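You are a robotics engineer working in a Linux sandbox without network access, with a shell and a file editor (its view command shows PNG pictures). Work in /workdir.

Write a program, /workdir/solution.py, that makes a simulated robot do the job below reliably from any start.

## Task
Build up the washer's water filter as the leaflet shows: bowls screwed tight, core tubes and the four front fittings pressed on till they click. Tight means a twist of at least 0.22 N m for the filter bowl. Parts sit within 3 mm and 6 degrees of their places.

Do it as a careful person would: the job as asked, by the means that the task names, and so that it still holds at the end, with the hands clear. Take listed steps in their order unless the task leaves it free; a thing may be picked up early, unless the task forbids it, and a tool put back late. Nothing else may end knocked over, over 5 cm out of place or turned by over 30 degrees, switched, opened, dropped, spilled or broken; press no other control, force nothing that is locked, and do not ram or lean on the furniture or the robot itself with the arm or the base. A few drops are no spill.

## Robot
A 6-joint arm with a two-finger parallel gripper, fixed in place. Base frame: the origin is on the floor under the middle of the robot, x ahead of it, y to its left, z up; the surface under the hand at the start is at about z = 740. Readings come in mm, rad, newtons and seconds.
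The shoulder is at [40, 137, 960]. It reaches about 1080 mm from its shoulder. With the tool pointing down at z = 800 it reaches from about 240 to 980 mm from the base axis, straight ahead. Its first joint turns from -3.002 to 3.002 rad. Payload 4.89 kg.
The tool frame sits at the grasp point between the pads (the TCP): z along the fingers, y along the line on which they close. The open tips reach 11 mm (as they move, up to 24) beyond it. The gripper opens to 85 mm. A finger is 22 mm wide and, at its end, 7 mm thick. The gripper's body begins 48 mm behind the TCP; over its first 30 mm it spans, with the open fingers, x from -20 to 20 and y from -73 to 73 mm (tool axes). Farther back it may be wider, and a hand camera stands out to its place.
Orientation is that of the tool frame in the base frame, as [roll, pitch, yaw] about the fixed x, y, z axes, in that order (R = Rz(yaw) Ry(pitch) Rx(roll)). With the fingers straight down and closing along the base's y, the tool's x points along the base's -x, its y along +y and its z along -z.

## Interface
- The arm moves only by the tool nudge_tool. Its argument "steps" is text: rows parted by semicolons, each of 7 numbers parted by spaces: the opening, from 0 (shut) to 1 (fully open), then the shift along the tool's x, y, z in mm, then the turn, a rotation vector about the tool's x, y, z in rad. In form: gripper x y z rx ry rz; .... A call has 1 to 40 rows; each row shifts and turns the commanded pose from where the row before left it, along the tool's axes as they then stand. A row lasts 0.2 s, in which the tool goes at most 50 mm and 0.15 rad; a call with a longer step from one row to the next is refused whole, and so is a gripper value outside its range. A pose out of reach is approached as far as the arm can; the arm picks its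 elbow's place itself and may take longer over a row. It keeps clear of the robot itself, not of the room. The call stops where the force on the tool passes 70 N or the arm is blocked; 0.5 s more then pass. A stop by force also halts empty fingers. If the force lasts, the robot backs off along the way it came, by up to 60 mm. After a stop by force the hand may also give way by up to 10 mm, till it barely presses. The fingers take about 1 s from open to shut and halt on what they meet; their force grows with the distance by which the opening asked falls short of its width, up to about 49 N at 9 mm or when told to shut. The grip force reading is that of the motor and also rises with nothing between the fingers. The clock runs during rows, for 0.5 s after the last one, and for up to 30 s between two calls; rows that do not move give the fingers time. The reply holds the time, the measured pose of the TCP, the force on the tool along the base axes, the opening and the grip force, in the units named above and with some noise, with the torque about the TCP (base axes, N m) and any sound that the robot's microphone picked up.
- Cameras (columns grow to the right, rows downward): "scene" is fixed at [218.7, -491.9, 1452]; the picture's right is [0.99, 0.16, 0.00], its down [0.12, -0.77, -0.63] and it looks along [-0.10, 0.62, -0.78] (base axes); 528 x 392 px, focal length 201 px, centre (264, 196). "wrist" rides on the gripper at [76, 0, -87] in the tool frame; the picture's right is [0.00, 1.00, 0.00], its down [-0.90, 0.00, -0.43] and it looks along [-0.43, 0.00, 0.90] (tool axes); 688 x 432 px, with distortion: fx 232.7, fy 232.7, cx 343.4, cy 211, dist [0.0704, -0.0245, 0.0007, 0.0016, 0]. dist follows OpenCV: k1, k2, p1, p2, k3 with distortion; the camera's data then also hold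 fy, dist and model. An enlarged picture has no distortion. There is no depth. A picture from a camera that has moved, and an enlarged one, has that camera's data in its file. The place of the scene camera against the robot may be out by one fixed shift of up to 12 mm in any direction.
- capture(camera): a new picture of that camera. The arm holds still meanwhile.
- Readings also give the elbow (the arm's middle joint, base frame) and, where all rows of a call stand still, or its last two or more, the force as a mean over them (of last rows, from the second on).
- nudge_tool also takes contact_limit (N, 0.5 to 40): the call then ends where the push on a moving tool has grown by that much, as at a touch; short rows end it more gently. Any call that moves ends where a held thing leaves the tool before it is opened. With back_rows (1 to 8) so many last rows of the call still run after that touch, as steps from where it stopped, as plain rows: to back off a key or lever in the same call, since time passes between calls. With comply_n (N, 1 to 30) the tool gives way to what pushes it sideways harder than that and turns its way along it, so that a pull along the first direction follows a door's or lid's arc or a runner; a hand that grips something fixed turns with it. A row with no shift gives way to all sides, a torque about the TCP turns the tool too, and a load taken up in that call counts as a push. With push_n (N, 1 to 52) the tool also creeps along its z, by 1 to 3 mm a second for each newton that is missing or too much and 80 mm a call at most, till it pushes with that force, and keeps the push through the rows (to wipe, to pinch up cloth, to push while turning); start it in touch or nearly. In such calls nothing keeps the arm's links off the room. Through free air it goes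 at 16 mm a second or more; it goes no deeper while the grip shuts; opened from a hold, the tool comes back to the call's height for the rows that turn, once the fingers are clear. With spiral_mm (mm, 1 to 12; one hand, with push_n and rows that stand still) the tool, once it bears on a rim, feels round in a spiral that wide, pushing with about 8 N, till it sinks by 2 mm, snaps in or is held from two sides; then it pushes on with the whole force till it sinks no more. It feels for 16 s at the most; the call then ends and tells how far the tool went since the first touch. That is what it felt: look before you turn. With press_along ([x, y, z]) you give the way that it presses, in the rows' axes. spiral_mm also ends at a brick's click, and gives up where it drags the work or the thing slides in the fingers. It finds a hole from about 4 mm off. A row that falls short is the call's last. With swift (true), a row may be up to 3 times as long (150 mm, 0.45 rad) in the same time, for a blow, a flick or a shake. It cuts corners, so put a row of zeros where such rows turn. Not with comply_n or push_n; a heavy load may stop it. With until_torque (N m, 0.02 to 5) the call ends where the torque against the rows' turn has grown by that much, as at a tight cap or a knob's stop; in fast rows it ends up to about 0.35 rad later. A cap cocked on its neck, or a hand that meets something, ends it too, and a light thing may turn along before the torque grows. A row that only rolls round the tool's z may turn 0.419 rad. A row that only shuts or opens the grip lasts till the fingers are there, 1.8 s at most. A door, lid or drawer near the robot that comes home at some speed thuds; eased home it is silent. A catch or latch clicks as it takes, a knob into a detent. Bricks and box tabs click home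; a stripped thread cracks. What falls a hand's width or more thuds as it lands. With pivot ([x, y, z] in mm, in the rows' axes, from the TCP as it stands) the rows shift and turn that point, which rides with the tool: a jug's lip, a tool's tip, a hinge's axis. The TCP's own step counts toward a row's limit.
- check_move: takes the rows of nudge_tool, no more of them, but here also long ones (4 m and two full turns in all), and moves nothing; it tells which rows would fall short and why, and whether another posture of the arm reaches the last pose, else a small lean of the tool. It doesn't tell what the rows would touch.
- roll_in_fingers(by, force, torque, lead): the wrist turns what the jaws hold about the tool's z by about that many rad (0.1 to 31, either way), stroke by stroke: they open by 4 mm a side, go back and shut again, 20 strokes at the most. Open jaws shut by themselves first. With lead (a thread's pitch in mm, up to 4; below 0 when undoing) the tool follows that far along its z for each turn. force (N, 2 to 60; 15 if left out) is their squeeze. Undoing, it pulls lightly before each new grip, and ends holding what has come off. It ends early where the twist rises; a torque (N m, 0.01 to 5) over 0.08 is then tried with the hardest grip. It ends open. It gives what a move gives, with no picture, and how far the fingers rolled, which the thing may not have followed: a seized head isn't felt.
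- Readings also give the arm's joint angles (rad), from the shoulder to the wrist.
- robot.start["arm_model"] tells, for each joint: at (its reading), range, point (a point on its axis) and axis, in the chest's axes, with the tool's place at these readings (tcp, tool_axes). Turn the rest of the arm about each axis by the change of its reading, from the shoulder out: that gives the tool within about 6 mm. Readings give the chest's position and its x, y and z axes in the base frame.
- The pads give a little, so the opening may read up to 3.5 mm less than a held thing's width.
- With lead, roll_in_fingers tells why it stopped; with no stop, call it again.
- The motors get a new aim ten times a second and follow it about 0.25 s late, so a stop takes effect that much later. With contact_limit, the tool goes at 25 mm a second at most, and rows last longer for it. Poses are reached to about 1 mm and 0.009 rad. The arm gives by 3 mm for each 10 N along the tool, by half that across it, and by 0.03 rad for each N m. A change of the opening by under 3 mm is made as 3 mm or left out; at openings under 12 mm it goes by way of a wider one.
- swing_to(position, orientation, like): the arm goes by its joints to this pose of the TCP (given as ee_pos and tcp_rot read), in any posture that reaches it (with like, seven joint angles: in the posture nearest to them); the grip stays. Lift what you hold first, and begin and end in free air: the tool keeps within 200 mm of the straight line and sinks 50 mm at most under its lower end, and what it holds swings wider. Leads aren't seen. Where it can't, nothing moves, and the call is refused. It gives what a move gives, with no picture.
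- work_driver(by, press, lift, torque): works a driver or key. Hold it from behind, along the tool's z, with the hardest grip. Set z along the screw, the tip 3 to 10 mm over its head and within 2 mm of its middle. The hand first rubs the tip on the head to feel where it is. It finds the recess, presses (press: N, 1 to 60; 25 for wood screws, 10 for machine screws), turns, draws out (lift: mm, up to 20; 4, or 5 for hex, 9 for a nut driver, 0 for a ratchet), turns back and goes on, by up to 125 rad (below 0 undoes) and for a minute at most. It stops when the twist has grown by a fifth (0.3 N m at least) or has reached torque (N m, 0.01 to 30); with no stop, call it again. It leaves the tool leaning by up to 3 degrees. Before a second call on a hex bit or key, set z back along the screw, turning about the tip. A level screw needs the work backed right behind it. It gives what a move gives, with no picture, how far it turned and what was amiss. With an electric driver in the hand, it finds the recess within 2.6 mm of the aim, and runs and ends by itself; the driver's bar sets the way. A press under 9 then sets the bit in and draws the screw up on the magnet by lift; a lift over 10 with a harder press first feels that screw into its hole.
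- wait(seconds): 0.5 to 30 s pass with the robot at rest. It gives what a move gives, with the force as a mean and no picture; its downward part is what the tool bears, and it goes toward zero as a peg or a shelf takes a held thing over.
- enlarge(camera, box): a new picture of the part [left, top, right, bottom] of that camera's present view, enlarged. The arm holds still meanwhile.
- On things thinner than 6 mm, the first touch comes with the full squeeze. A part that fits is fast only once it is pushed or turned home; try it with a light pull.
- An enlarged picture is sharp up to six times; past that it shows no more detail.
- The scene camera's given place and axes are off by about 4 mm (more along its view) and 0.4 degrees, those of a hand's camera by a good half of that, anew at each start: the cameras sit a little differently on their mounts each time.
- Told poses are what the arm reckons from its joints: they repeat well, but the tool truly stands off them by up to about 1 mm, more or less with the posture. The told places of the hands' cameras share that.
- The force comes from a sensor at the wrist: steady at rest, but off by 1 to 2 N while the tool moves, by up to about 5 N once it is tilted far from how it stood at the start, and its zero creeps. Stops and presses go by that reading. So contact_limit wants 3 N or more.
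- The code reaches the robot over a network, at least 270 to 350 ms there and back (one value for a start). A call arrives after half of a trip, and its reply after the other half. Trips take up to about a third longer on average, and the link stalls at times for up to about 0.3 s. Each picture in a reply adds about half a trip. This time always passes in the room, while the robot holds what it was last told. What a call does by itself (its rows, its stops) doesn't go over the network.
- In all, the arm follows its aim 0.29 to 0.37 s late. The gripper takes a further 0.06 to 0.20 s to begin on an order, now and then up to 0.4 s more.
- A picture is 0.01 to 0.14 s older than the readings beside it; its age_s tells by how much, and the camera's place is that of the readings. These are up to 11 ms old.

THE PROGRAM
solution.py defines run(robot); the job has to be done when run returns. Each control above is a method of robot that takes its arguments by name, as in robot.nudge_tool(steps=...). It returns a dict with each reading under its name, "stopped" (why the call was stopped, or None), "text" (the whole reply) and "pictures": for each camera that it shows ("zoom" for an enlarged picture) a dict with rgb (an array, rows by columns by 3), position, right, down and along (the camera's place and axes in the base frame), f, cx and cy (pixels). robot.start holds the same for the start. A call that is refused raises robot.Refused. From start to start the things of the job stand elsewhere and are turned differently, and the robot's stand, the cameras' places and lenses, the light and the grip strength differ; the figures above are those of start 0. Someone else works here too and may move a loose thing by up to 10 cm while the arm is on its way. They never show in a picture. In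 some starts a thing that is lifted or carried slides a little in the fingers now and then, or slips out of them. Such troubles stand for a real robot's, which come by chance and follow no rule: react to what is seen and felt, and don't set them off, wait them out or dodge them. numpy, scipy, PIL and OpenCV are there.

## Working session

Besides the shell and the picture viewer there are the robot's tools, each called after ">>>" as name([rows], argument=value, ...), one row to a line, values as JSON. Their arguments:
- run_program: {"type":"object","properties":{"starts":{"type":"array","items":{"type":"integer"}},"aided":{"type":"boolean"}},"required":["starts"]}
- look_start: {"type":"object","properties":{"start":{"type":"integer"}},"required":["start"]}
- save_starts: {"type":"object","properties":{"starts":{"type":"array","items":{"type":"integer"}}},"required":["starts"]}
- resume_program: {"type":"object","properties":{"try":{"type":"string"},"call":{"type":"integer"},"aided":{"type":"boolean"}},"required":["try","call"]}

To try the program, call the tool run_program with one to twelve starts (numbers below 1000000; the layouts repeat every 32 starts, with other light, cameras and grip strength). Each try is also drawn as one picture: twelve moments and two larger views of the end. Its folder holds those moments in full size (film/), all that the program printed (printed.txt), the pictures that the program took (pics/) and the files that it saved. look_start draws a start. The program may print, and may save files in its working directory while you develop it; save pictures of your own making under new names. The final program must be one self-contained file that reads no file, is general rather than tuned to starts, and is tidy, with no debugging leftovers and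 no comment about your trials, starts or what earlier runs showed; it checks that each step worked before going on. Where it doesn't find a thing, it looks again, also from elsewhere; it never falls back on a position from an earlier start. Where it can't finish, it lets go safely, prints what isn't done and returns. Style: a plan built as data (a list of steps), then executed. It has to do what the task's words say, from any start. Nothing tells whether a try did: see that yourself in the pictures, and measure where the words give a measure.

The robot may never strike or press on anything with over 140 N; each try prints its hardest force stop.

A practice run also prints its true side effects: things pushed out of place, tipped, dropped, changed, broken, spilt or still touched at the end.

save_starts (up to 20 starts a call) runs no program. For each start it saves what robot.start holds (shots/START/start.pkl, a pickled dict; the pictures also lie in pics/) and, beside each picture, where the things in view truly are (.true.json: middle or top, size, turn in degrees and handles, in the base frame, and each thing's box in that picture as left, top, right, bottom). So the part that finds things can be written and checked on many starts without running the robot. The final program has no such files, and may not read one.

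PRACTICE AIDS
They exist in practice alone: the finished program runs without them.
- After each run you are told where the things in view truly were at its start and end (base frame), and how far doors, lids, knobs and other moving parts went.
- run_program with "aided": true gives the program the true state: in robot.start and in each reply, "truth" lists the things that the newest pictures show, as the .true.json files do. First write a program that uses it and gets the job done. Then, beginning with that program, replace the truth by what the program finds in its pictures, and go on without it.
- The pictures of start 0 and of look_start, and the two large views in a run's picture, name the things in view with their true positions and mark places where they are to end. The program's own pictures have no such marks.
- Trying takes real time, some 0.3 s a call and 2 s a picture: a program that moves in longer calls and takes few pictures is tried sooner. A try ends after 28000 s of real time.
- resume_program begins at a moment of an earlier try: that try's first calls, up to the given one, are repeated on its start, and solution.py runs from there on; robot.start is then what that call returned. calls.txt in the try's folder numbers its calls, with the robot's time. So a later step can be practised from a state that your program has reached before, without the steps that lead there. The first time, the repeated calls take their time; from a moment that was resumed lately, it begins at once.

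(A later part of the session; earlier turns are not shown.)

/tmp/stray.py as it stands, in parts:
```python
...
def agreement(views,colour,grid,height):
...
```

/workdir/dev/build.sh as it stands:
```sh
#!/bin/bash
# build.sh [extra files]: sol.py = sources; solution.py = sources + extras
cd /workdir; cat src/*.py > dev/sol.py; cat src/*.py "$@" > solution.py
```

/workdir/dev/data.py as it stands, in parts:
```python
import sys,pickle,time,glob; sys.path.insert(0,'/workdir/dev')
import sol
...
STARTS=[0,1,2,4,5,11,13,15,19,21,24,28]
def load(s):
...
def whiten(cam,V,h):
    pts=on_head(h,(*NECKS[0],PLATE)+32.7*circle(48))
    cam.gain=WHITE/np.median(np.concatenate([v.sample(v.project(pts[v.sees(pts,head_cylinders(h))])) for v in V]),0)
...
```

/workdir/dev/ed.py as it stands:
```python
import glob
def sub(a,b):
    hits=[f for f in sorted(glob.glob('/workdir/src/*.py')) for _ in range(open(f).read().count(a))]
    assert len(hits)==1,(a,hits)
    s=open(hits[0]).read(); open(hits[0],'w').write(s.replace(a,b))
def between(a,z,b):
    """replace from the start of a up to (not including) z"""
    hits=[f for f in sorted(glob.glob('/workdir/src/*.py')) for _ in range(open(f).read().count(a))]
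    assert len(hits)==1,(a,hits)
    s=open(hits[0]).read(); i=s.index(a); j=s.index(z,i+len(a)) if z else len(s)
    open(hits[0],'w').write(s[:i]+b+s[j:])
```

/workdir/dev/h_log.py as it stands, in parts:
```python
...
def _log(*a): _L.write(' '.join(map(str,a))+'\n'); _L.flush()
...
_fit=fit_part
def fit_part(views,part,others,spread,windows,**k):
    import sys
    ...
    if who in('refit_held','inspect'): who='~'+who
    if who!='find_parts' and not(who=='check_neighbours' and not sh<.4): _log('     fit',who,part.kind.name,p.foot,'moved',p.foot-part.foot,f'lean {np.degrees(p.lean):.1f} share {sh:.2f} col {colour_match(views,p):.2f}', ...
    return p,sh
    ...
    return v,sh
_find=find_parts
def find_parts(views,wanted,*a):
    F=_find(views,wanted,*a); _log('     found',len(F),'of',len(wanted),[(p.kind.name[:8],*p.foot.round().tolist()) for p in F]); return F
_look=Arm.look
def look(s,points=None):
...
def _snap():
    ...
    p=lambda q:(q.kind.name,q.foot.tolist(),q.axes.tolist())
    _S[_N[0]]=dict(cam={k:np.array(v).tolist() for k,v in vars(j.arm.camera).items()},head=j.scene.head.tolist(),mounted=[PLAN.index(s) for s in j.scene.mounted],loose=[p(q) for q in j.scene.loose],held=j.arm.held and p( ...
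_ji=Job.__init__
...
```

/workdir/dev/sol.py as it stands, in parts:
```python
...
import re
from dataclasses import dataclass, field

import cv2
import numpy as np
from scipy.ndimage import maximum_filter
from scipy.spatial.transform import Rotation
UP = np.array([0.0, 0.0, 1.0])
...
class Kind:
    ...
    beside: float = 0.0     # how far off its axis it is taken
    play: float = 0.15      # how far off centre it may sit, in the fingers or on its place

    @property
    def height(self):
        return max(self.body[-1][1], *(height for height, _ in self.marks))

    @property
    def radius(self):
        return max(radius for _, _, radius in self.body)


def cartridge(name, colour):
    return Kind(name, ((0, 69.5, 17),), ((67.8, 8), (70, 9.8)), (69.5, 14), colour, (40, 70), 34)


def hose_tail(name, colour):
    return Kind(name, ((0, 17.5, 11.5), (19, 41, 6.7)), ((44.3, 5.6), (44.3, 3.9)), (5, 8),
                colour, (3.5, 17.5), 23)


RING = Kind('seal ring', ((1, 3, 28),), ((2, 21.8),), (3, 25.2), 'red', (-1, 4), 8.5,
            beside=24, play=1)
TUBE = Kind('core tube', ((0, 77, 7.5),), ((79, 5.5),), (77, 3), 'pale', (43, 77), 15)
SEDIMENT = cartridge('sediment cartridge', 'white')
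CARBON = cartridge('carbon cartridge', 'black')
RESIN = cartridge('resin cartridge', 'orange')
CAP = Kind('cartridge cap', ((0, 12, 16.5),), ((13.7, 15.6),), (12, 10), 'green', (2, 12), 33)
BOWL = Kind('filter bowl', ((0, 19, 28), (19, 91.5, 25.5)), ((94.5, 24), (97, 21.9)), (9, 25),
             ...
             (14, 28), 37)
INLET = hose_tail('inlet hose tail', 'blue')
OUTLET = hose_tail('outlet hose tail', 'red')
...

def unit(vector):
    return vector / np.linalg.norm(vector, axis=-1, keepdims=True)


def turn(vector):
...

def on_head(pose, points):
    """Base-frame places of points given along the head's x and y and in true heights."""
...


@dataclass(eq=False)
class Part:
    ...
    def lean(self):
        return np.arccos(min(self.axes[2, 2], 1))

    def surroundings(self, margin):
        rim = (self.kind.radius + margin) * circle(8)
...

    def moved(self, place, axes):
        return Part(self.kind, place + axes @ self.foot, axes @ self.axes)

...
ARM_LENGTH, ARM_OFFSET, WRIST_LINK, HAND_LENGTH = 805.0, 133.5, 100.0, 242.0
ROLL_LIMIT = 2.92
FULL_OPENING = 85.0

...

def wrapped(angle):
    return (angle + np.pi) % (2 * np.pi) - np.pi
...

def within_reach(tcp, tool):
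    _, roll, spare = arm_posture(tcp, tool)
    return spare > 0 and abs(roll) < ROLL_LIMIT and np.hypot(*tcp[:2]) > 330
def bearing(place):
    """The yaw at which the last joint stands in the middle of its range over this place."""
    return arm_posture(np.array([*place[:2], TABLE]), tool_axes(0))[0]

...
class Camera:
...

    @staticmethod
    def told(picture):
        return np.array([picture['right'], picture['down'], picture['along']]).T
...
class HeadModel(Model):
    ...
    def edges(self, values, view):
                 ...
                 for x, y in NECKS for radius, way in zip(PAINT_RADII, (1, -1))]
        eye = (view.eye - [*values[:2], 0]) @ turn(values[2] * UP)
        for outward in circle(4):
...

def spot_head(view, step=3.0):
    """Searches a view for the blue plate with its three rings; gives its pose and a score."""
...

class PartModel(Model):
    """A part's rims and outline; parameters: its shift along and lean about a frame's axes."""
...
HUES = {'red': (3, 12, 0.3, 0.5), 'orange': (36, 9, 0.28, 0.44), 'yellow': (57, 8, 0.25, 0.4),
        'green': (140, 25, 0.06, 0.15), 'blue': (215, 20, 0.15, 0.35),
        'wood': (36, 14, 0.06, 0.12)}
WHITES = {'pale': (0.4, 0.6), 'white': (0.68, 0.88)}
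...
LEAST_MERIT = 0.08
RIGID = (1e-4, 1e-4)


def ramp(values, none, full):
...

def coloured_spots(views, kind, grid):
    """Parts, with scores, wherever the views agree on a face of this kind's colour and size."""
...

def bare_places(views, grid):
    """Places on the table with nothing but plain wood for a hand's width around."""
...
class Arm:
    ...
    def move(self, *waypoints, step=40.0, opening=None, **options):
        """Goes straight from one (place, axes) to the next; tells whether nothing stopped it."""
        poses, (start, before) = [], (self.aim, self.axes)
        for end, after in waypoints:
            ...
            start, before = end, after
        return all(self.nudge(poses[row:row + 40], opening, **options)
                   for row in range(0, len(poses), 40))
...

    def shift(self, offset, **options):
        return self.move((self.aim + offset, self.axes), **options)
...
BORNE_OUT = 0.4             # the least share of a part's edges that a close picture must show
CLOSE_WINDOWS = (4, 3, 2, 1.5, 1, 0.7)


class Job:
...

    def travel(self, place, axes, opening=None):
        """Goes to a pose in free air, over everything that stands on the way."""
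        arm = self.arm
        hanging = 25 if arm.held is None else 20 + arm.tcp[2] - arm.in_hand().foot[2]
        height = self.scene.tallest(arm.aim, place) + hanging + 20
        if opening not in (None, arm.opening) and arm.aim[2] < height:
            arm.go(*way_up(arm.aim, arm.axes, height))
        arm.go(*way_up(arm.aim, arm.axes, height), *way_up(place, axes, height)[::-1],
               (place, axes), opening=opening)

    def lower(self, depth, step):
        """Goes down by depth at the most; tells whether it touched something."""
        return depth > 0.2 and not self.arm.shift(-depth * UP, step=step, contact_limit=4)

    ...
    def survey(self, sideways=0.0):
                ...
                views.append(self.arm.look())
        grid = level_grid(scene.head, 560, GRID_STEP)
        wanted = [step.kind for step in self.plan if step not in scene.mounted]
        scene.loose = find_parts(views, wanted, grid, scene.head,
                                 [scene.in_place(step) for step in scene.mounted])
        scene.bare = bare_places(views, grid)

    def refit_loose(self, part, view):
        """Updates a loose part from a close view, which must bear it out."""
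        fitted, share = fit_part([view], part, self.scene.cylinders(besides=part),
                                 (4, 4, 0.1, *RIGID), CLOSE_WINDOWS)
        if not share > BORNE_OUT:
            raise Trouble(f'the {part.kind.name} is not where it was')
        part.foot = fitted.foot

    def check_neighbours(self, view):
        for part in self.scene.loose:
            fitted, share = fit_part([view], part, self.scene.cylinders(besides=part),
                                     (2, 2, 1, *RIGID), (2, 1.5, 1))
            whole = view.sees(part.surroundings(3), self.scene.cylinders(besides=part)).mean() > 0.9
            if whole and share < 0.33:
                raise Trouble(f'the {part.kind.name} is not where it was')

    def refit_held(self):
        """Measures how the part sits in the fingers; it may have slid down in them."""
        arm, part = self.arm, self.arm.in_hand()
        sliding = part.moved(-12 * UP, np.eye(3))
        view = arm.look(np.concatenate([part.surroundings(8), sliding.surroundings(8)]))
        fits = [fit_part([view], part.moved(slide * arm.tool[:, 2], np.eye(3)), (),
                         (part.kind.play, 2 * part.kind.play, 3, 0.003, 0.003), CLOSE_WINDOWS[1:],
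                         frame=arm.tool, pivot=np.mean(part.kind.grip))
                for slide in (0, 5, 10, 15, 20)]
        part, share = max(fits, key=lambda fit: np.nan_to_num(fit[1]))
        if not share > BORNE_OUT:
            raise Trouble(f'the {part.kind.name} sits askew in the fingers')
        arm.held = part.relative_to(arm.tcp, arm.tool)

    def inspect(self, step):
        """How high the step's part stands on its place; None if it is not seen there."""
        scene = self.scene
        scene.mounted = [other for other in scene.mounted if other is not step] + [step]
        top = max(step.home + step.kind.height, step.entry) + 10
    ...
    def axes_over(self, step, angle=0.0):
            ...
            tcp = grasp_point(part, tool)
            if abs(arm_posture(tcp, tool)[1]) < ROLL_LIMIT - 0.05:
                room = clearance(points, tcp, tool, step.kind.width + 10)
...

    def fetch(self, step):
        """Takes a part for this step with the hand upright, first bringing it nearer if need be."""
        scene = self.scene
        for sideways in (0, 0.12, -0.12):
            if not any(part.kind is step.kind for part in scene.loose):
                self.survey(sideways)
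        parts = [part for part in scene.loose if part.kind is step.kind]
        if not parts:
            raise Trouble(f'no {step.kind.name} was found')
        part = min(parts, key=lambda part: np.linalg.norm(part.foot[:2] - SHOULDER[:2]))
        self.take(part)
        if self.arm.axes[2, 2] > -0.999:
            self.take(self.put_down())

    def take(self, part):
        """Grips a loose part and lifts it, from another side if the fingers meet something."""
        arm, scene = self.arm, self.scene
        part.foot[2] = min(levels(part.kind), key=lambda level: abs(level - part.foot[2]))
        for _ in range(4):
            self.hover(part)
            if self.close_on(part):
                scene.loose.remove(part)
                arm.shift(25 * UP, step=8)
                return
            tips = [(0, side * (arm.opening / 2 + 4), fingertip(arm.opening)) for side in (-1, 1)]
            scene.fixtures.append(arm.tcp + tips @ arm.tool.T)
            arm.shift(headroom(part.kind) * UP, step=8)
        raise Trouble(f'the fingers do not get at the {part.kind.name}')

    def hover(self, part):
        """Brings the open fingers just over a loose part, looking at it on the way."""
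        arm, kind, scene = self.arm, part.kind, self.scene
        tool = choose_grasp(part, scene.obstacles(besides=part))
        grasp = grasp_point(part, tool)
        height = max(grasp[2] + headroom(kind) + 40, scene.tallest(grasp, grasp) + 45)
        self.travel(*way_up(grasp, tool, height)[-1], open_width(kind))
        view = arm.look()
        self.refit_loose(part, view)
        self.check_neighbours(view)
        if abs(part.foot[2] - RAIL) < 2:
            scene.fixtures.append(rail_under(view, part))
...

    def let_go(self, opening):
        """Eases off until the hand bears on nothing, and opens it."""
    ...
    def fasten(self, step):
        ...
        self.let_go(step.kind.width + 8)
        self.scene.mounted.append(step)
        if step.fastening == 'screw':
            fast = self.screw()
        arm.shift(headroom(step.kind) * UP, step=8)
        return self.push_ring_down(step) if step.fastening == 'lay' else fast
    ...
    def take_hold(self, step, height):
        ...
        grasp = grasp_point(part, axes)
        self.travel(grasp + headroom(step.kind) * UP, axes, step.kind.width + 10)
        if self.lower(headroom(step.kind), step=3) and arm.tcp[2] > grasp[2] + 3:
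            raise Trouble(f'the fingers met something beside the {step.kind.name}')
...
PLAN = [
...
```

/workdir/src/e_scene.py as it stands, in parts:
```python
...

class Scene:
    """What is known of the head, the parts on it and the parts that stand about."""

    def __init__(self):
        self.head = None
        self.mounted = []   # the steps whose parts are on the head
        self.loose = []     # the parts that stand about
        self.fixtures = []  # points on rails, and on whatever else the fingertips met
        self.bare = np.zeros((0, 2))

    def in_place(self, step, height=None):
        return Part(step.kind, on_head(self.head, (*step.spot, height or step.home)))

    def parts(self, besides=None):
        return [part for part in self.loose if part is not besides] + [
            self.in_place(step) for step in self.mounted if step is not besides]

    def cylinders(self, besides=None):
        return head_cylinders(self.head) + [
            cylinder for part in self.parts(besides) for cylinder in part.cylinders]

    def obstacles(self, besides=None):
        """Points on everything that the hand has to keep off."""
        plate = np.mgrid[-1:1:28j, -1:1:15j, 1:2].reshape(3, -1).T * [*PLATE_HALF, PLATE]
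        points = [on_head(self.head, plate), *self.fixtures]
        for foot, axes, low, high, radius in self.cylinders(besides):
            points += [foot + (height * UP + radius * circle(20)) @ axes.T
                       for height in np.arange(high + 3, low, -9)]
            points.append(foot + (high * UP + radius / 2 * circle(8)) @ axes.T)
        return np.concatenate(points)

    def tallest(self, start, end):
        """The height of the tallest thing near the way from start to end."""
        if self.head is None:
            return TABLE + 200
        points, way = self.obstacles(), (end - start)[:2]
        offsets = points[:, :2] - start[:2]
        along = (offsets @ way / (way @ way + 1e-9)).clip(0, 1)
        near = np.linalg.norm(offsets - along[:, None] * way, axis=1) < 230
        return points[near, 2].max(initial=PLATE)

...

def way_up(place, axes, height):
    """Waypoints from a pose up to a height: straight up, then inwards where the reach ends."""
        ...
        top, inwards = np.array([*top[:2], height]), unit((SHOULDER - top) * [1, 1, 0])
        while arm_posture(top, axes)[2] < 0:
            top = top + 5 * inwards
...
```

View /tmp/v.png

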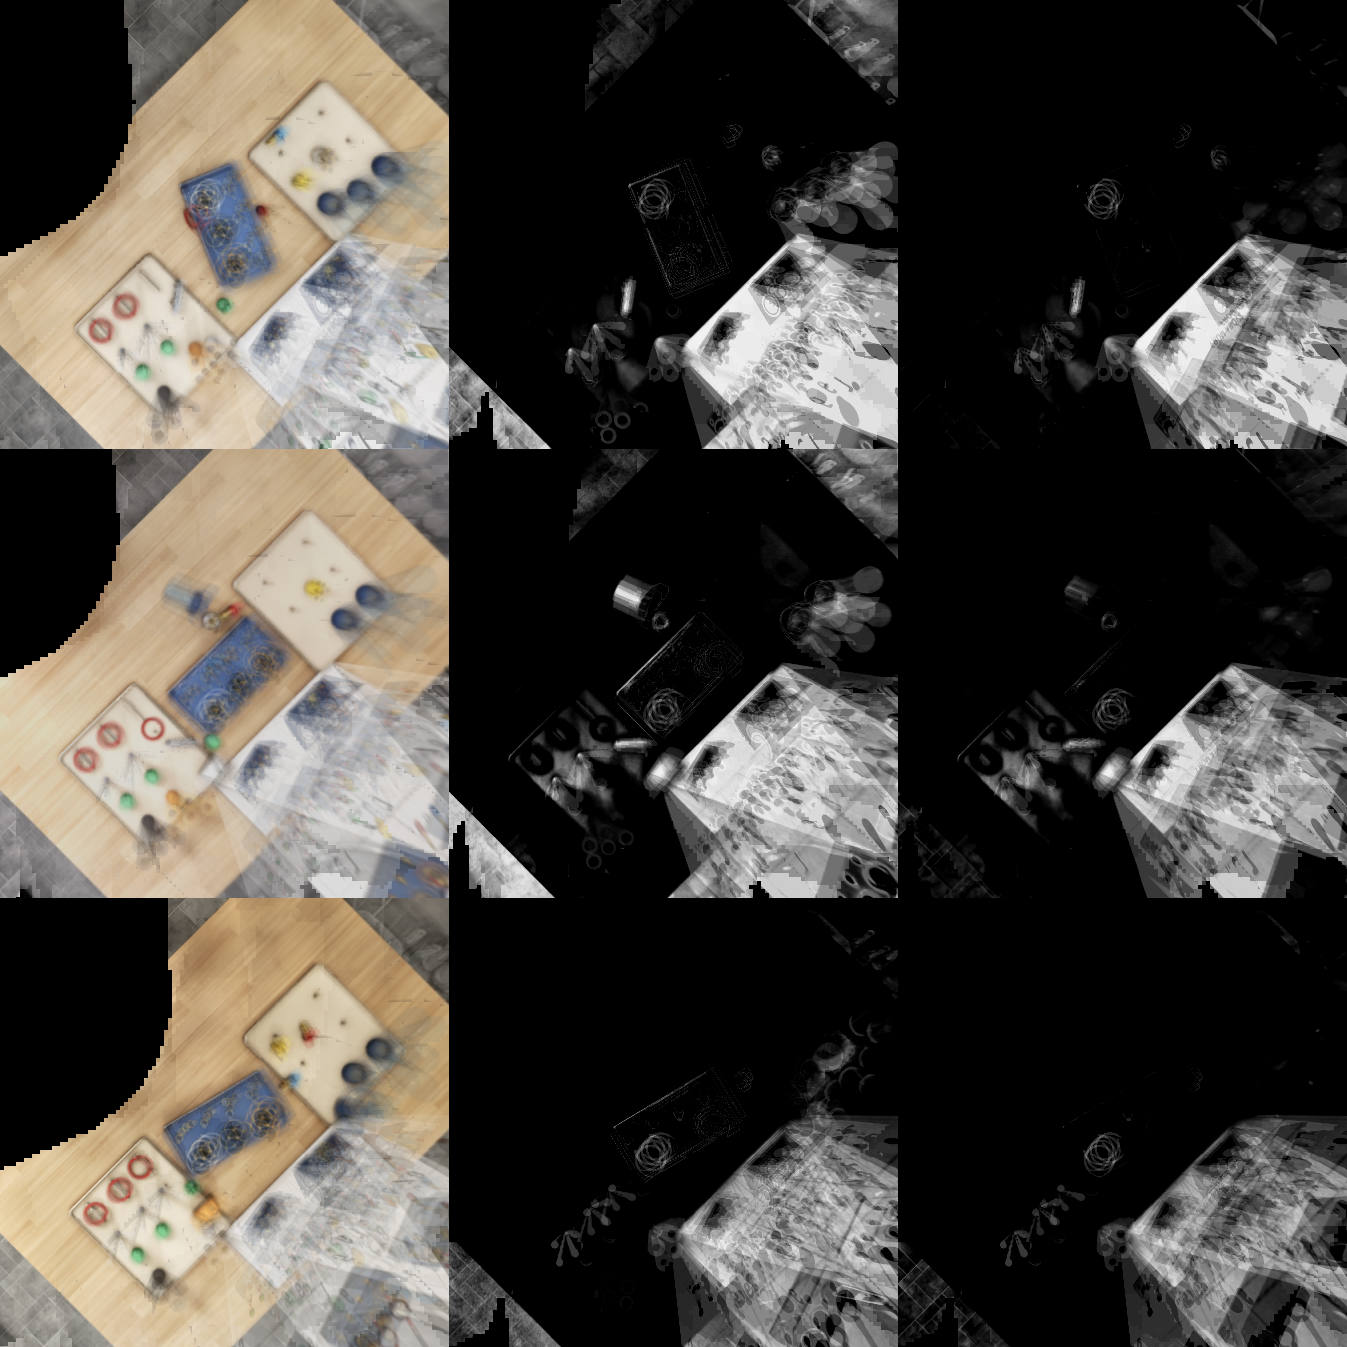

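```bash
cd /workdir && cp -r src /tmp/src_bak031 && cd dev && python - <<'E'
from ed import *
# ---------------- geometry
sub("""    play: float = 0.15      # how far off centre it may sit, in the fingers or on its place
""","""    play: float = 0.15      # how far off centre it may sit, in the fingers or on its place
    reversible: bool = False
""")
sub("""        return max(radius for _, _, radius in self.body)

""","""        return max(radius for _, _, radius in self.body)

    @property
    def coloured(self):
        \"\"\"The cylinder of the body that bears the colour.\"\"\"
        return next(cylinder for cylinder in self.body if self.patch[0] <= cylinder[1])

""")
sub("""colour, (40, 70), 34)""","""colour, (40, 70), 34,
                reversible=True)""")
sub("beside=24, play=1)","beside=24, play=1, reversible=True)")
sub("hose_tail('inlet hose tail', 'blue')","hose_tail('inlet hose tail', 'azure')")
between("""    def surroundings(self, margin):""","""    def moved(self""",'''    @property
    def middle(self):
        return self.foot + self.kind.height / 2 * self.axes[:, 2]

    @property
    def bottom(self):
        """The height of its lowest point."""
        return self.foot[2] + min(height * self.axes[2, 2] - radius * np.sin(self.lean)
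                                  for *ends, radius in self.kind.body for height in ends)

    def surroundings(self, margin):
        rim = (self.kind.radius + margin) * circle(8)
        local = np.concatenate([rim - margin * UP, rim + self.kind.height * UP])
        return self.foot + local @ self.axes.T

    def covers(self, points):
        """Which of the points lie in it, or just off its ends."""
        local = (points - self.middle) @ self.axes
        return ((np.linalg.norm(local[..., :2], axis=-1) < self.kind.radius + 4)
                & (abs(local[..., 2]) < self.kind.height / 2 + 15))

    def reversed(self):
        return Part(self.kind, 2 * self.middle - self.foot, self.axes * [1, -1, -1])

''')
sub("np.arccos(min(self.axes[2, 2], 1))","np.arccos(np.clip(self.axes[2, 2], -1, 1))")
sub("""ROLL_LIMIT = 2.92
""","""WRIST_RADIUS = 62.0
ROLL_LIMIT = 2.92
LEAST_TILT, MOST_TILT = -1.06, 0.76     # beyond these, hand or camera meet the table
""")
between("def wrapped(angle):","def within_reach",'''def wrist_links(tcp, along):
    """For a hand that points along a direction: the first joint's angle and the wrist's bends."""
    wrist = tcp - HAND_LENGTH * along
    ahead = (wrist - SHOULDER)[:2]
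    first = np.arctan2(ahead[1], ahead[0]) - np.arcsin(min(ARM_OFFSET / np.hypot(*ahead), 1))
    sideways = heading(first + np.pi / 2)
    bend = wrist - WRIST_LINK * unit(np.cross(along, sideways))
    return first, np.array([wrist, bend, bend - ARM_OFFSET * sideways])


def arm_posture(tcp, tool):
    """For a pose of the hand: the last joint's angle and the reach to spare."""
    wrist, bend, forearm = wrist_links(tcp, tool[:, 2])[1]
    link = (bend - wrist) @ tool
    return np.arctan2(-link[1], link[0]), ARM_LENGTH - np.linalg.norm(forearm - SHOULDER)


def rolled_axes(tcp, along, roll):
    """The axes of a hand that points along a direction with the last joint at this angle."""
    wrist, bend, _ = wrist_links(tcp, along)[1]
    across = turn(roll * along) @ unit(bend - wrist)
    return np.stack([across, np.cross(along, across), along], axis=1)


def glide(start, end, step):
    """Poses on the straight way from one (place, axes) to another, the last joint unwinding."""
    ends = [np.array([*place, *axes[:, 2], arm_posture(place, axes)[0]])
            for place, axes in (start, end)]
    count = max(int(np.ceil(np.linalg.norm(end[0] - start[0]) / step)), 1)
    while True:
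        poses = [(row[:3], rolled_axes(row[:3], unit(row[3:6]), row[6]))
                 for row in np.linspace(*ends, count + 1)]
        turns = Rotation.from_matrix([axes for _, axes in poses])
        largest = (turns[:-1].inv() * turns[1:]).magnitude().max()
        if largest < 0.14:
            return poses[1:-1] + [end]
        count = int(count * largest / 0.135) + 1


''')
sub("    _, roll, spare = arm_posture(tcp, tool)","    roll, spare = arm_posture(tcp, tool)")
sub("arm_posture(np.array([*place[:2], TABLE]), tool_axes(0))[0]","wrist_links(np.array([*place[:2], TABLE]), -UP)[0]")
sub("while arm_posture(top, axes)[2] < 0:","while arm_posture(top, axes)[1] < 0:")
sub("abs(arm_posture(tcp, tool)[1]) < ROLL_LIMIT - 0.05","abs(arm_posture(tcp, tool)[0]) < ROLL_LIMIT - 0.05")
between("        poses, (start, before) = [], (self.aim, self.axes)","        return all(self.nudge(",'''        poses = [pose for start, end in zip([(self.aim, self.axes), *waypoints], waypoints)
                 for pose in glide(start, end, step)]
''')
between("    @staticmethod\n    def attitude","    def shift(self","")
# ---------------- head search shares its template matching with the leaflet's
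between("def spot_head(view","class PartModel",'''def match_shape(image, grid, shape, half):
    """Where and how turned a shape fits a level picture best; gives that pose and a score.

    shape tells, for places in its own frame, which should be bright and which dark."""
    near = level_grid((0, 0), half, grid[0, 1, 0] - grid[0, 0, 0])
    best = (None, -1.0)
    for yaw in np.radians(np.arange(0, 360, 4)):
        bright, dark = shape(near @ turn(yaw * UP)[:2, :2])
        scores = cv2.filter2D(image.astype(np.float32), -1, bright / bright.sum() - dark / dark.sum(),
                              borderType=cv2.BORDER_CONSTANT)
        cell = np.unravel_index(scores.argmax(), scores.shape)
        if scores[cell] > best[1]:
            best = (np.array([*grid[cell], yaw]), scores[cell])
    return best


def spot_head(view):
    """Searches a view for the blue plate with its three rings; gives its pose and a score."""
    def shape(local):
        outside = (abs(local) - PLATE_HALF).max(2)
        off_neck = np.min([np.linalg.norm(local - neck, axis=2) for neck in NECKS], axis=0)
        return ((outside < 0) & (off_neck > PAINT_RADII[1]),
                ((outside > 0) & (outside < 15)) | (abs(off_neck - 27) < 8))

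    grid = level_grid(view.eye + 150 * view.pose()[1][:, 2], 540, 3)
    colours, seen = view.from_above(grid, PLATE)
    blue = (blueness(colours) / (colours.sum(2) + 30) * 25 - 2).clip(-1, 1) * seen
    return match_shape(blue / 2, grid, shape, 168)


''')
# ---------------- finding
sub("""'blue': (215, 20, 0.15, 0.35),
        'wood'""","""'blue': (215, 20, 0.15, 0.35),
        'azure': (205, 10, 0.38, 0.58), 'wood'""")
between("def coloured_spots(","def fit_part(",'''def agreement(views, colour, grid, height):
    """For each place of a level grid, the share of the views that show this colour there."""
    total, count = 0, 0.5
    for view in views:
        colours, seen = view.from_above(grid, height)
        total, count = total + likeness(colours, colour) * seen, count + seen
    return total / count * (count > 2)


def peaks(scores, least):
    return map(tuple, np.argwhere((scores == maximum_filter(scores, 11)) & (scores > least)))


def coloured_spots(views, kind, grid, scene):
    """Standing parts, with scores, wherever the views agree on a face like this kind's."""
    height, radius = kind.patch
    distance = np.linalg.norm(level_grid((0, 0), 40, GRID_STEP), axis=2)
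    inside, outside = abs(distance - radius) < 2.5, abs(distance - kind.coloured[2] - 6) < 3
    template = inside / inside.sum() - outside / outside.sum()
    spots, known = [], scene.parts()
    for level in levels(kind):
        scores = cv2.filter2D(agreement(views, kind.colour, grid, level + height), -1, template)
        for peak in peaks(scores, 0.15):
            part = Part(kind, np.array([*grid[peak], level]))
            if scene.over_plate(part.foot) == (level == PLATE) and not any(map(part.overlaps, known)):
                spots.append((part, scores[peak]))
    return sorted(spots, key=lambda spot: -spot[1])


def coloured_lumps(views, kind, grid, scene):
    """The middles of the lumps of this kind's colour that nothing known explains, best first."""
    low, high, radius = kind.coloured
    size = max(radius, 0.8 * np.hypot((high - low) / 2, radius))
    heights = np.arange(TABLE + 3, PLATE + 60, 6)
    shares = np.array([agreement(views, kind.colour, grid, height) for height in heights]) ** 4
    level, *cells = np.nonzero(shares > 0.01)
    points = np.column_stack([grid[tuple(cells)], heights[level]])
    weights = shares[shares > 0.01] * ~scene.explains(points, kind.colour)
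    flat = np.zeros(grid.shape[:2])
    np.maximum.at(flat, tuple(cells), weights)
    blur = 0.75 * size / GRID_STEP
    scores = gaussian_filter(flat, blur) - gaussian_filter(flat, 2 * blur)
    lumps = [weights * (np.linalg.norm(points[:, :2] - grid[peak], axis=1) < 1.4 * size)
             for peak in sorted(peaks(scores, 0.005), key=lambda peak: -scores[peak])]
    return [lump @ points / lump.sum() for lump in lumps if lump.any()]


''')
sub("from scipy.ndimage import maximum_filter","from scipy.ndimage import gaussian_filter, maximum_filter")
between("def find_parts(","def bare_places(",'''def nearest_views(views, part, hiding):
    """Up to five of the views that show the part's place, the nearest first."""
    ends = np.array([part.foot + UP, part.middle, 2 * part.middle - part.foot])
    return sorted((view for view in views if view.sees(ends, hiding).any()),
                  key=lambda view: np.linalg.norm(view.eye - part.foot))[:5]


def find_standing(views, wanted, grid, scene):
    """The likeliest standing parts in the views, as many of each kind as are wanted."""
    hiding, candidates = scene.cylinders(), []
    for kind in dict.fromkeys(wanted):
        for spot, contrast in coloured_spots(views, kind, grid, scene)[:16 + 4 * wanted.count(kind)]:
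            near = nearest_views(views, spot, hiding)
            if len(near) >= 2:
                part, share = fit_part(near, spot, hiding, (5, 5, 2, *RIGID), (5, 3, 2, 1.5, 1))
                merit = share ** 2 * np.sqrt(contrast * colour_match(near, part, hiding))
                candidates.append((merit * len(near) / (len(near) + 1), part))
    found = []
    for merit, part in sorted((pair for pair in candidates if pair[0] > LEAST_MERIT),
                              key=lambda pair: -pair[0]):
        missing = wanted.count(part.kind) - sum(other.kind is part.kind for other in found)
        if missing and not any(map(part.overlaps, found)):
            found.append(part)
    return found


def fit_freely(views, guesses, hiding, spread, windows):
    """Refines guesses of a part's pose, lean and all; gives (merit, part), the best first."""
    fits = []
    for guess in guesses:
        part, share = fit_part(views, guess, hiding, spread, windows, frame=guess.axes,
                               pivot=np.mean(guess.kind.coloured[:2]))
        fits.append((np.nan_to_num(share) ** 2 * np.sqrt(colour_match(views, part, hiding)), part))
    return sorted(fits, key=lambda fit: -fit[0])


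def find_strays(views, kind, grid, scene, count):
    """Looks at so many places for a part however it rests; gives (merit, part), the best first."""
    ways = [turn(swing(UP, rise * UP + np.sqrt(1 - rise ** 2) * heading(2.4 * index)))
            for index, rise in enumerate(np.linspace(1, -1, 60))]
    rise = np.mean(kind.coloured[:2])
    groups = [[Part(kind, middle - 5 * UP - rise * axes[:, 2], axes) for axes in ways]
              for middle in coloured_lumps(views, kind, grid, scene)[:count]]
    groups += [[spot] for spot, _ in coloured_spots(views, kind, grid, scene)[:2 * count]]
    found, cylinders = [], scene.cylinders()
    for guesses in groups:
        hiding = [cylinder for cylinder in cylinders
                  if np.linalg.norm(cylinder[0] - guesses[0].foot) < 150]
        near = nearest_views(views, guesses[0], hiding)
        if len(near) >= 2:
            rough = fit_freely(near[:4], guesses, hiding, (5, 5, 5, 0.2, 0.2), (10, 7, 5, 3))
            guesses = [part.moved(slide * part.axes[:, 2], np.eye(3))
                       for _, part in rough[:8] for slide in (-10, 0, 10)]
            found += fit_freely(near, guesses, hiding, (3, 3, 3, 0.1, 0.1), (5, *CLOSE_WINDOWS))[:1]
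    found = [(merit, part) for merit, part in found if part.bottom > TABLE - 4
             and not any(other.covers(part.middle) for other in scene.parts()
                         if other.kind.colour == kind.colour and kind is not RING)]
    return sorted(found, key=lambda pair: -pair[0])


def hollowness(views, part):
    """How much darker than its rim the middle of a part's foot looks, summed over the views."""
    total = 0.0
    for view in views:
        middle, rim = (view.sample(view.project(
            part.foot + share * part.kind.radius * circle(16) @ part.axes.T)).mean()
            for share in (0.25, 0.85))
        facing = unit(part.foot - view.eye) @ part.axes[:, 2]
        total += max(facing - 0.15, 0) * (0.85 - middle / rim)
    return total


def right_way_round(views, part):
    """Settles which end of a plain cylinder is its foot: the one with the hole."""
    ways = [part, part.reversed()]
    if part.kind.reversible:
        return min(ways, key=lambda way: way.lean)
    return max(ways, key=lambda way: hollowness(views, way)) if len(part.kind.body) == 1 else part


def spot_leaflet(views, grid):
    """The pose of the leaflet's lower edge, y running in under it; None if it is not seen."""
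    def shape(local):
        within = abs(local[..., 0]) < LEAFLET_HALF
        return within & (abs(local[..., 1] - 20) < 20), within & (abs(local[..., 1] + 20) < 20)

    coarse = grid[::2, ::2]
    pose, score = match_shape(agreement(views, 'white', coarse, TABLE), coarse, shape, 200)
    return pose if score > 0.15 else None


''')
sub("RIGID = (1e-4, 1e-4)\n","RIGID = (1e-4, 1e-4)\nCLOSE_WINDOWS = (4, 3, 2, 1.5, 1, 0.7)\n")
sub("show\nCLOSE_WINDOWS = (4, 3, 2, 1.5, 1, 0.7)\n","show\n")
sub("9.5\n\n\ndef unit","9.5\n\n# The leaflet leans back on a stand.\nLEAFLET_HALF, LEAFLET_TOP, LEAFLET_SLOPE = 200.0, 1010.0, 0.7\n\n\ndef unit")
between("def on_head(pose","@dataclass(eq=False)",'''def placed(pose, points):
    """Base-frame places of points given along a level pose's x and y and in true heights."""
    return np.asarray(points, float) @ turn(pose[2] * UP).T + [*pose[:2], 0]


def seen_from(pose, points):
    return (points - [*pose[:2], 0]) @ turn(pose[2] * UP)


''')
sub("eye = (view.eye - [*values[:2], 0]) @ turn(values[2] * UP)","eye = seen_from(values, view.eye)")
import glob
for f in glob.glob('/workdir/src/*.py'):
    s=open(f).read(); s=s.replace('def placed(pose','def on_pose(pose').replace('on_head(','on_pose('); open(f,'w').write(s)
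E
cd ..; sed -i 's/on_head(/on_pose(/g' dev/data.py
python - <<'E'
s=open('/workdir/src/e_scene.py').read()
i=s.index('class Scene:'); j=s.index('def way_up(')
s=s[:i]+'''class Scene:
    """What is known of the head, the parts on it and the things that stand about."""

    def __init__(self):
        self.head = None
        self.leaflet = None
        self.mounted = []   # the steps whose parts are on the head
        self.loose = []     # the parts that stand or lie about
        self.fixtures = []  # points on rails, and on whatever else the fingertips met
        self.bare = np.zeros((0, 2))

    def in_place(self, step, height=None):
        return Part(step.kind, on_pose(self.head, (*step.spot, height or step.home)))

    def parts(self, besides=None):
        return [part for part in self.loose if part is not besides] + [
            self.in_place(step) for step in self.mounted if step is not besides]

    def cylinders(self, besides=None):
        return head_cylinders(self.head) + [
            cylinder for part in self.parts(besides) for cylinder in part.cylinders]

    def over_plate(self, points):
        return (abs(seen_from(self.head, points)[..., :2]) < PLATE_HALF).all(-1)

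    def explains(self, points, colour):
        """At which of the points something known may be what shows this colour."""
        known = [self.over_plate(points) & (colour == 'blue')]
        if self.leaflet is not None:
            along, behind, _ = seen_from(self.leaflet, points).T
            known.append((behind > 0) & (abs(along) < LEAFLET_HALF + behind))
        return np.any(known + [part.covers(points) for part in self.parts()], axis=0)

    def work(self, besides=None):
        """Points on the head, the parts and their fixtures."""
        plate = np.mgrid[-1:1:28j, -1:1:15j, 1:2].reshape(3, -1).T * [*PLATE_HALF, PLATE - 3.5]
        points = [on_pose(self.head, plate), *self.fixtures]
        for foot, axes, low, high, radius in self.cylinders(besides):
            points += [foot + (height * UP + radius * circle(20)) @ axes.T
                       for height in (*np.arange(high + 3, low, -9), low)]
            points.append(foot + (high * UP + radius / 2 * circle(8)) @ axes.T)
        return np.concatenate(points)

    def obstacles(self, besides=None):
        """Points on everything that the hand has to keep off."""
        if self.leaflet is None:
            return self.work(besides)
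        along, height = np.mgrid[-LEAFLET_HALF:LEAFLET_HALF:41j, TABLE:LEAFLET_TOP:34j]
        sheet = np.dstack([along, LEAFLET_SLOPE * (height - TABLE), height]).reshape(-1, 3)
        return np.concatenate([self.work(besides), on_pose(self.leaflet, sheet)])

    def tallest(self, start, end, within=230):
        """The height of the tallest work near the way from start to end."""
        if self.head is None:
            return TABLE + 200
        points, way = self.work(), (end - start)[:2]
        offsets = points[:, :2] - start[:2]
        along = (offsets @ way / (way @ way + 1e-9)).clip(0, 1)
        near = np.linalg.norm(offsets - along[:, None] * way, axis=1) < within
        return points[near, 2].max(initial=PLATE)

    def free_places(self, near):
        """Bare places on the table that are easily reached and have room, the nearest first."""
        places = self.bare[abs(np.linalg.norm(self.bare - SHOULDER[:2], axis=1) - 640) < 160]
        for part in self.loose:
            places = places[np.linalg.norm(places - part.middle[:2], axis=1) > 110]
        return places[np.linalg.norm(places - near[:2], axis=1).argsort()]


# ------------------------------------------------------------ planning the hand

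def clearance(points, tcp, tool, opening):
    """How far hand and wrist stay from these points, and all but the fingers from the table.

    More than 15 mm counts as 15."""
    local = (points[np.linalg.norm(points - tcp, axis=1) < 200] - tcp) @ tool
    boxes, bends = hand_boxes(opening), wrist_links(tcp, tool[:, 2])[1]
    outside = np.maximum(boxes[:, :1] - local, local - boxes[:, 1:]).clip(0)
    return min(np.linalg.norm(outside, axis=2).min(initial=15),
               lowest(boxes[6:], tcp, tool) - TRAY, bends[:, 2].min() - WRIST_RADIUS - TRAY,
               np.linalg.norm(points - bends[:, None], axis=2).min(initial=999) - WRIST_RADIUS)


def lowest(boxes, tcp, tool):
    """The height of the lowest corner of these boxes of the hand."""
    return tcp[2] + (boxes * tool[2]).min(1).sum(1).min()


def grasp_point(part, tool, slide=0.0):
    """Where the TCP goes to take a part with the hand turned like this.

    slide shifts the grip towards the part's foot."""
    low, high = part.kind.grip
    half, axis = (high - low) / 2, part.axes[:, 2]
    cosine, sine = -axis @ tool[:, 2], axis @ tool[:, 0]
    dip = max(half * abs(cosine) + 11 * abs(sine) - half, 0) * (1 if cosine > -0.5 else -1)
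    tcp = (part.foot + (low + half + dip - slide) * axis + part.kind.beside * tool[:, 1]
           - (fingertip(part.kind.width) - half) * tool[:, 2])
    if part.lean > 0.5 and abs(sine) > 0.4:
        overshoot = half * abs(sine) + 11 * abs(cosine)
        tcp -= max(overshoot - min(part.kind.width / 2 - 1, 8), 0) * unit(tool[:, 2] + cosine * axis)
    return tcp


def resting_tilt(tilt):
    """For a grip at this tilt to a part's axis: the quarter turns that the part is off upright
    when it is put down as near to upright as the table allows, and the hand's tilt then."""
    return next((abs(quarters), tilt + quarters * np.pi / 2) for quarters in (0, 1, -1, 2, -2)
                if LEAST_TILT < tilt + quarters * np.pi / 2 < MOST_TILT)


def open_width(part):
    return part.kind.width + (10 if part.kind is RING or part.lean > 0 else 18)


def headroom(part):
    """How far the hand rises from a grip until its fingertips are well over the part."""
    kind = part.kind
    return 10 + (kind.height - kind.grip[0] if part.lean < 0.2
                 else np.hypot(kind.height * part.axes[2, 2], 2 * kind.radius))


def approach(tool):
    """The way out of a grip: the steepest that keeps a part between the fingers."""
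    return unit(UP - tool[2, 1] * tool[:, 1])


def grips_on(part):
    """The grips on a part that the arm reaches and the table allows: (cost, TCP, axes, part)."""
    kind = part.kind
    tilts = [0.15 * count for count in range(-17, 16) if abs(count) != 1] + [np.pi]
    for way in (part, part.reversed()) if kind.reversible else (part,):
        axis = way.axes[:, 2]
        frame = turn(np.arctan2(axis[1], axis[0]) * UP) @ turn([0, way.lean, 0])
        for tilt, spin in product(tilts, np.radians(np.arange(0, 360, 6))):
            tool = frame @ tool_axes(spin, tilt)
            lean = np.arccos(np.clip(-tool[2, 2], -1, 1))
            if lean > -LEAST_TILT or abs(tool[2, 1]) > 0.5:
                continue
            regrips = 1 + resting_tilt(tilt)[0] if tilt else 0
            for slide in (0, 15, 30) if kind.height > 60 and way.lean > 0.5 else (0,):
                tcp = grasp_point(way, tool, slide)
                tips = lowest(hand_boxes(open_width(way))[:6], tcp, tool)
                if (tips > max(way.bottom - 3, TABLE - 2) and within_reach(tcp, tool)
                        and within_reach(tcp + 60 * UP, tool)):
                    cost = (20 * regrips + 8 * min(abs(tilt), 1.5) + 12 * lean + 0.1 * slide
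                            + 2 * abs(arm_posture(tcp, tool)[0]) + 30 * abs(tool[2, 1]) * bool(tilt))
                    yield cost, tcp, tool, way


def choose_grasp(part, points):
    """The simplest grip on a part that is clear of the points: the TCP less its foot, the axes.

    A reversible part is turned end for end if that serves."""
    best, least = None, np.inf
    for cost, tcp, tool, way in sorted(grips_on(part), key=lambda grip: grip[0]):
        if cost - 15 > least:
            break
        room = clearance(points, tcp, tool, open_width(way))
        cost += 30 * (room < 2) - room
        if room > 0 and cost < least:
            best, least = (tcp, tool, way), cost
    if best is None:
        raise Trouble(f'no way to take the {part.kind.name}')
    tcp, tool, way = best
    part.foot, part.axes = way.foot, way.axes
    return tcp - part.foot, tool


def choose_rest(held, places, points):
    """A pose of the hand that puts a held part on the table, as near to upright as can be."""
    _, tilt = resting_tilt(np.arctan2(-held.axes[0, 2], -held.axes[2, 2]))
    for place, amiss in product(places[::25], sorted(np.radians(np.arange(-150, 151, 30)), key=abs)):
        tool = tool_axes(bearing(place) + amiss, tilt)
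        part = held.moved(np.zeros(3), tool)
        tcp = np.array([*(place - part.middle[:2]), TABLE - part.bottom])
        if (within_reach(tcp, tool) and within_reach(tcp + 120 * UP, tool)
                and clearance(points, tcp + 15 * UP, tool, held.kind.width + 18) > 14):
            return tcp, tool
    raise Trouble('no free place on the table')


'''+s[j:]
open('/workdir/src/e_scene.py','w').write(s)
E
cd dev; python - <<'E'
from ed import *
sub("from dataclasses import dataclass, field\n","from dataclasses import dataclass, field\nfrom itertools import product\n")
between("    def travel(self","    def lower(",'''    def travel(self, place, axes, opening=None):
        """Goes to a pose in free air, over everything that stands on the way."""
        arm = self.arm
        hanging = 20 + (np.linalg.norm(arm.held.surroundings(0), axis=1).max() if arm.held else 5)
        leaning = max(axes[2, 2], arm.axes[2, 2]) > -0.8
        height = self.scene.tallest(arm.aim, place, 380 if leaning else 230) + hanging + 20
        way = way_up(arm.aim, arm.axes, height)
        if way and opening not in (None, arm.opening):
            arm.go(*way)
            way = []
        arm.go(*way, *way_up(place, axes, height)[::-1], (place, axes), opening=opening)

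''')
between("        grid = level_grid(scene.head, 560, GRID_STEP)\n        wanted","    def refit_loose(",'''        grid = level_grid(scene.head, 560, GRID_STEP)
        first = not len(scene.bare)
        scene.bare = bare_places(views, grid)
        if first:
            scene.leaflet = spot_leaflet(views, grid)
        wanted = [step.kind for step in self.plan if step not in scene.mounted]
        before, scene.loose = scene.loose, []
        for part in find_standing(views, wanted, grid, scene):
            part.foot[2] = min(levels(part.kind), key=lambda level: abs(level - part.foot[2]))
            if first and part.foot[2] in (TRAY, RAIL) or any(
                    other.kind is part.kind and other.lean == 0
                    and np.linalg.norm(other.foot[:2] - part.foot[:2]) < 4 for other in before):
                scene.loose.append(part)
        for kind in dict.fromkeys(wanted):
            self.round_up(kind, wanted.count(kind), views, grid)

    def round_up(self, kind, count, views, grid):
        """Goes after the parts of a kind that have left their places, until it has this many."""
        scene = self.scene
        if len(scene.loose_of(kind)) < count:
            for merit, hint in find_strays(views, kind, grid, scene, 6)[:count + 2]:
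                if (merit > 0.02 and len(scene.loose_of(kind)) < count
                        and not any(part.covers(hint.middle) for part in scene.loose_of(kind))):
                    self.examine(hint)

    def examine(self, hint):
        """Looks from four sides at where a part may be; notes and gives it if it is there."""
        scene, views, points = self.scene, [], self.scene.obstacles()
        for amiss in (-1.7, -0.6, 0.6, 1.7):
            tool = tool_axes(bearing(hint.middle) + amiss)
            wanted = hint.middle + 80 * tool[:, 0]
            height = max(scene.tallest(wanted, scene.in_place(self.plan[0]).foot), wanted[2] + 50) + 45
            for tcp in np.linspace([*wanted[:2], height], [*scene.head[:2], height], 21):
                if within_reach(tcp, tool) and clearance(points, tcp, tool, FULL_OPENING) > 14:
                    break
            self.travel(tcp, tool, FULL_OPENING)
            views.append(self.arm.look(hint.middle + 80 * circle(8)))
        grid = level_grid(hint.middle, 75, GRID_STEP)
        for merit, part in find_strays(views, hint.kind, grid, scene, 2)[:1]:
            if merit > 0.2:
                scene.loose.append(right_way_round(views, part))
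                return scene.loose[-1]
        return None

''')
sub("""    def cylinders(self, besides=None):""","""    def loose_of(self, kind):
        return [part for part in self.loose if part.kind is kind]

    def cylinders(self, besides=None):""")
between("    def fetch(self","    def let_go(",'''    def fetch(self, step):
        """Takes a part for this step along its axis, first standing it somewhere handy if need be."""
        arm, scene = self.arm, self.scene
        for sideways in (0.12, -0.12):
            if not scene.loose_of(step.kind):
                self.survey(sideways)
        if not scene.loose_of(step.kind):
            raise Trouble(f'no {step.kind.name} was found')
        part = min(scene.loose_of(step.kind),
                   key=lambda part: (part.lean == 0, np.linalg.norm(part.foot - SHOULDER)))
        for _ in range(6):
            self.take(part)
            if arm.held.axes[2, 2] < -0.995:
                return
            stood, part = part.lean < 0.1, self.put_down()
            if not stood:
                scene.loose.remove(part)
                if not (part := self.examine(part)):
                    break
        raise Trouble(f'the {step.kind.name} would not stand up')

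    def take(self, part):
        """Grips a loose part and lifts it, in another way if the fingers meet something."""
        arm, scene = self.arm, self.scene
        for _ in range(4):
            if self.close_on(part, self.hover(part)):
                scene.loose.remove(part)
                arm.shift(25 * UP, step=8)
                return
            tips = [(0, side * (arm.opening / 2 + 4), fingertip(arm.opening)) for side in (-1, 1)]
            scene.fixtures.append(arm.tcp + tips @ arm.tool.T)
            arm.shift(headroom(part) * approach(arm.axes), step=8)
        raise Trouble(f'the fingers do not get at the {part.kind.name}')

    def hover(self, part):
        """Brings the open fingers just over a loose part, looking at it on the way.

        Gives the way from the part's foot to where the TCP is to take it."""
        arm, scene = self.arm, self.scene
        for look in (True, False):
            offset, tool = choose_grasp(part, scene.obstacles(besides=part))
            rise = headroom(part) * approach(tool)
            over = part.foot + offset + rise
            height = max(over[2] + 40, scene.tallest(over, over) + 45)
            self.travel(*[(over, tool), *way_up(over, tool, height)][-1], open_width(part))
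            if look:
                view = arm.look()
                self.refit_loose(part, view)
                self.check_neighbours(view)
                if part.lean > 0.05 or abs(part.foot[2] - RAIL) > 2:
                    break
                scene.fixtures.append(rail_under(view, part))
        if not arm.move((part.foot + offset + rise, tool), step=5, contact_limit=4):
            raise Trouble(f'something is in the way over the {part.kind.name}')
        self.refit_loose(part, arm.look(part.surroundings(14)))
        return offset

    def close_on(self, part, offset):
        """Goes down round the part and shuts the fingers; tells whether they hold it."""
        arm, grasp = self.arm, part.foot + offset
        arm.move((grasp + headroom(part) * approach(arm.axes), arm.axes))
        if not arm.move((grasp, arm.axes), step=3, contact_limit=4):
            if arm.tcp[2] > grasp[2] + 3:
                return False
            grasp[2] = arm.tcp[2] + fingertip(part.kind.width) - fingertip(arm.opening)
        self.refit_loose(part, arm.look(part.surroundings(10)))
        arm.shift(np.array([*(part.foot + offset)[:2], grasp[2]]) - arm.tcp, step=3, contact_limit=6)
        return arm.clasp(part)

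    def put_down(self):
        """Puts the held part on a free place of the table; gives it as it rests there."""
        arm, scene = self.arm, self.scene
        tcp, tool = choose_rest(arm.held, scene.free_places(arm.tcp), scene.obstacles())
        self.travel(tcp + 35 * UP, tool)
        if not self.lower(55, step=2):
            raise Trouble('the table was not felt')
        part = arm.in_hand()
        if part.lean < 0.1:
            part = Part(part.kind, np.array([*part.foot[:2], TABLE]))
        self.let_go(open_width(part))
        scene.loose.append(part)
        arm.shift(headroom(part) * UP, step=8)
        return part

''')
sub("""        self.scene.mounted.append(step)
        if step.fastening == 'screw':""","""        self.scene.mounted.append(step)
        if step.fastening == 'screw':""")
sub("arm.shift(headroom(step.kind) * UP, step=8)","arm.shift(headroom(self.scene.in_place(step)) * UP, step=8)")
sub("grasp + headroom(step.kind) * UP","grasp + headroom(part) * UP"); sub("self.lower(headroom(step.kind), step=3)","self.lower(headroom(part), step=3)")
E
cd ..; python - <<'E'
s=open('/workdir/dev/h_log.py').read()
s=s.replace("if who!='find_parts' and not(","if who not in('find_standing','fit_freely') and not(").replace("_find=find_parts\ndef find_parts(","_find=find_standing\ndef find_standing(")
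s=s.replace("_look=Arm.look","""_strays=find_strays
def find_strays(views,kind,*a):
    F=_strays(views,kind,*a); _log('     strays',kind.name,[(round(float(m),2),*p.middle.round().tolist(),round(np.degrees(p.lean))) for m,p in F[:4]],_truec(kind,F[0][1].middle) if F else ''); return F
def _truec(kind,c):
    L=[t for t in _T[0] if t['name']==kind.name]
    if not L: return ''
    t=min(L,key=lambda t:np.linalg.norm(t['centre']-c)); return f"true-est {t['centre']-c} tilt {t['tilt']}"
_cg=choose_grasp
def choose_grasp(part,points):
    o,tool=_cg(part,points); a=part.axes[:,2]@tool
    _log('     grasp',part.kind.name,f'part lean {np.degrees(part.lean):.0f} tilt {np.degrees(np.arctan2(-a[0],-a[2])):.0f} hand lean {np.degrees(np.arccos(min(1,-tool[2,2]))):.0f} roll {arm_posture(part.foot+o,tool)[0]:.1f} room {clearance(points,part.foot+o,tool,open_width(part)):.1f}'); return o,tool
_look=Arm.look""")
s=s.replace("extra={'fixtures':list(j.scene.fixtures)}","extra={'fixtures':list(j.scene.fixtures),'leaflet':j.scene.leaflet}").replace("bare[::40]","bare[::4]")
open('/workdir/dev/h_log.py','w').write(s)
E
dev/build.sh dev/h_log.py; cat > /tmp/t_find.py <<'E'
import sys; sys.path.insert(0,'/workdir/dev')
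from data import *
for s in STARTS:
    cam,V,h,U=load(s); whiten(cam,V['cal'],h); sc=Scene(); sc.head=h; g=level_grid(h,560,GRID_STEP)
    t=time.time(); F=find_standing(V['survey'],[st.kind for st in PLAN],g,sc); t=time.time()-t
    L=spot_leaflet(V['survey'],g); sc.leaflet=L; sc.loose=F
    row=np.mean([p.foot[:2]@[.7071,.7071] for p in F if p.kind in(SEDIMENT,CARBON,RESIN)])
    for p in F: p.foot[2]=min(levels(p.kind),key=lambda l:abs(l-p.foot[2]))
    G=[]; t2=time.time()
    for p in F:
        o,tool=choose_grasp(p,sc.obstacles(p)); a=UP@tool
        if -a[2]<.999: G.append((p.kind.name[:6],round(np.degrees(np.arctan2(-a[0],-a[2]))),round(arm_posture(p.foot+o,tool)[0],1),round(clearance(sc.obstacles(p),p.foot+o,tool,open_width(p)))))
    print(s,len(F),[k.name for k in K if sum(p.kind is k for p in F)<sum(t.kind is k for t in PLAN)],round(t),'leaflet',L is not None and (round(L[:2]@[.7071,.7071]-row),round(np.degrees(L[2]))),round(time.time()-t2),[tuple(map(str,x)) for x in G].__str__().replace("'",''),flush=True)
E
python /tmp/t_find.py
```

```text
0 18 ['filter bowl'] 13 leaflet (436, 92) 4 [(filter, 26, -0.1, 15)]
1 19 [] 12 leaflet (44, 316) 4 [(outlet, 17, 0.1, 15), (filter, 34, 0.1, 5), (filter, 26, 0.3, 15), (filter, 17, -0.0, 15)]
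2 19 [] 11 leaflet (351, 92) 4 [(outlet, 17, -0.0, 15), (filter, 17, 0.0, 15), (filter, 34, 0.0, 10), (filter, 17, 0.0, 15)]
4 19 [] 11 leaflet (336, 88) 4 [(outlet, 17, -0.0, 15), (filter, 17, -0.0, 15), (filter, 43, -0.0, 4), (filter, 26, 0.1, 15)]
5 19 [] 11 leaflet (44, 316) 4 [(outlet, 17, 0.0, 15), (filter, 43, -0.8, 12), (filter, 17, 0.0, 15), (filter, 26, 0.4, 15)]
11 19 [] 11 leaflet (391, 112) 4 [(outlet, 17, -0.0, 15), (filter, 34, 0.1, 6), (filter, 17, 0.0, 15), (filter, 26, 0.4, 15)]Traceback (most recent call last):
  File "/tmp/t_find.py", line 11, in <module>
    o,tool=choose_grasp(p,sc.obstacles(p)); a=UP@tool
           ~~~~~~~~~~~~^^^^^^^^^^^^^^^^^^^
  File "/workdir/dev/sol.py", line 1082, in choose_grasp
    raise Trouble(f'no way to take the {part.kind.name}')
sol.Trouble: no way to take the filter bowl
```

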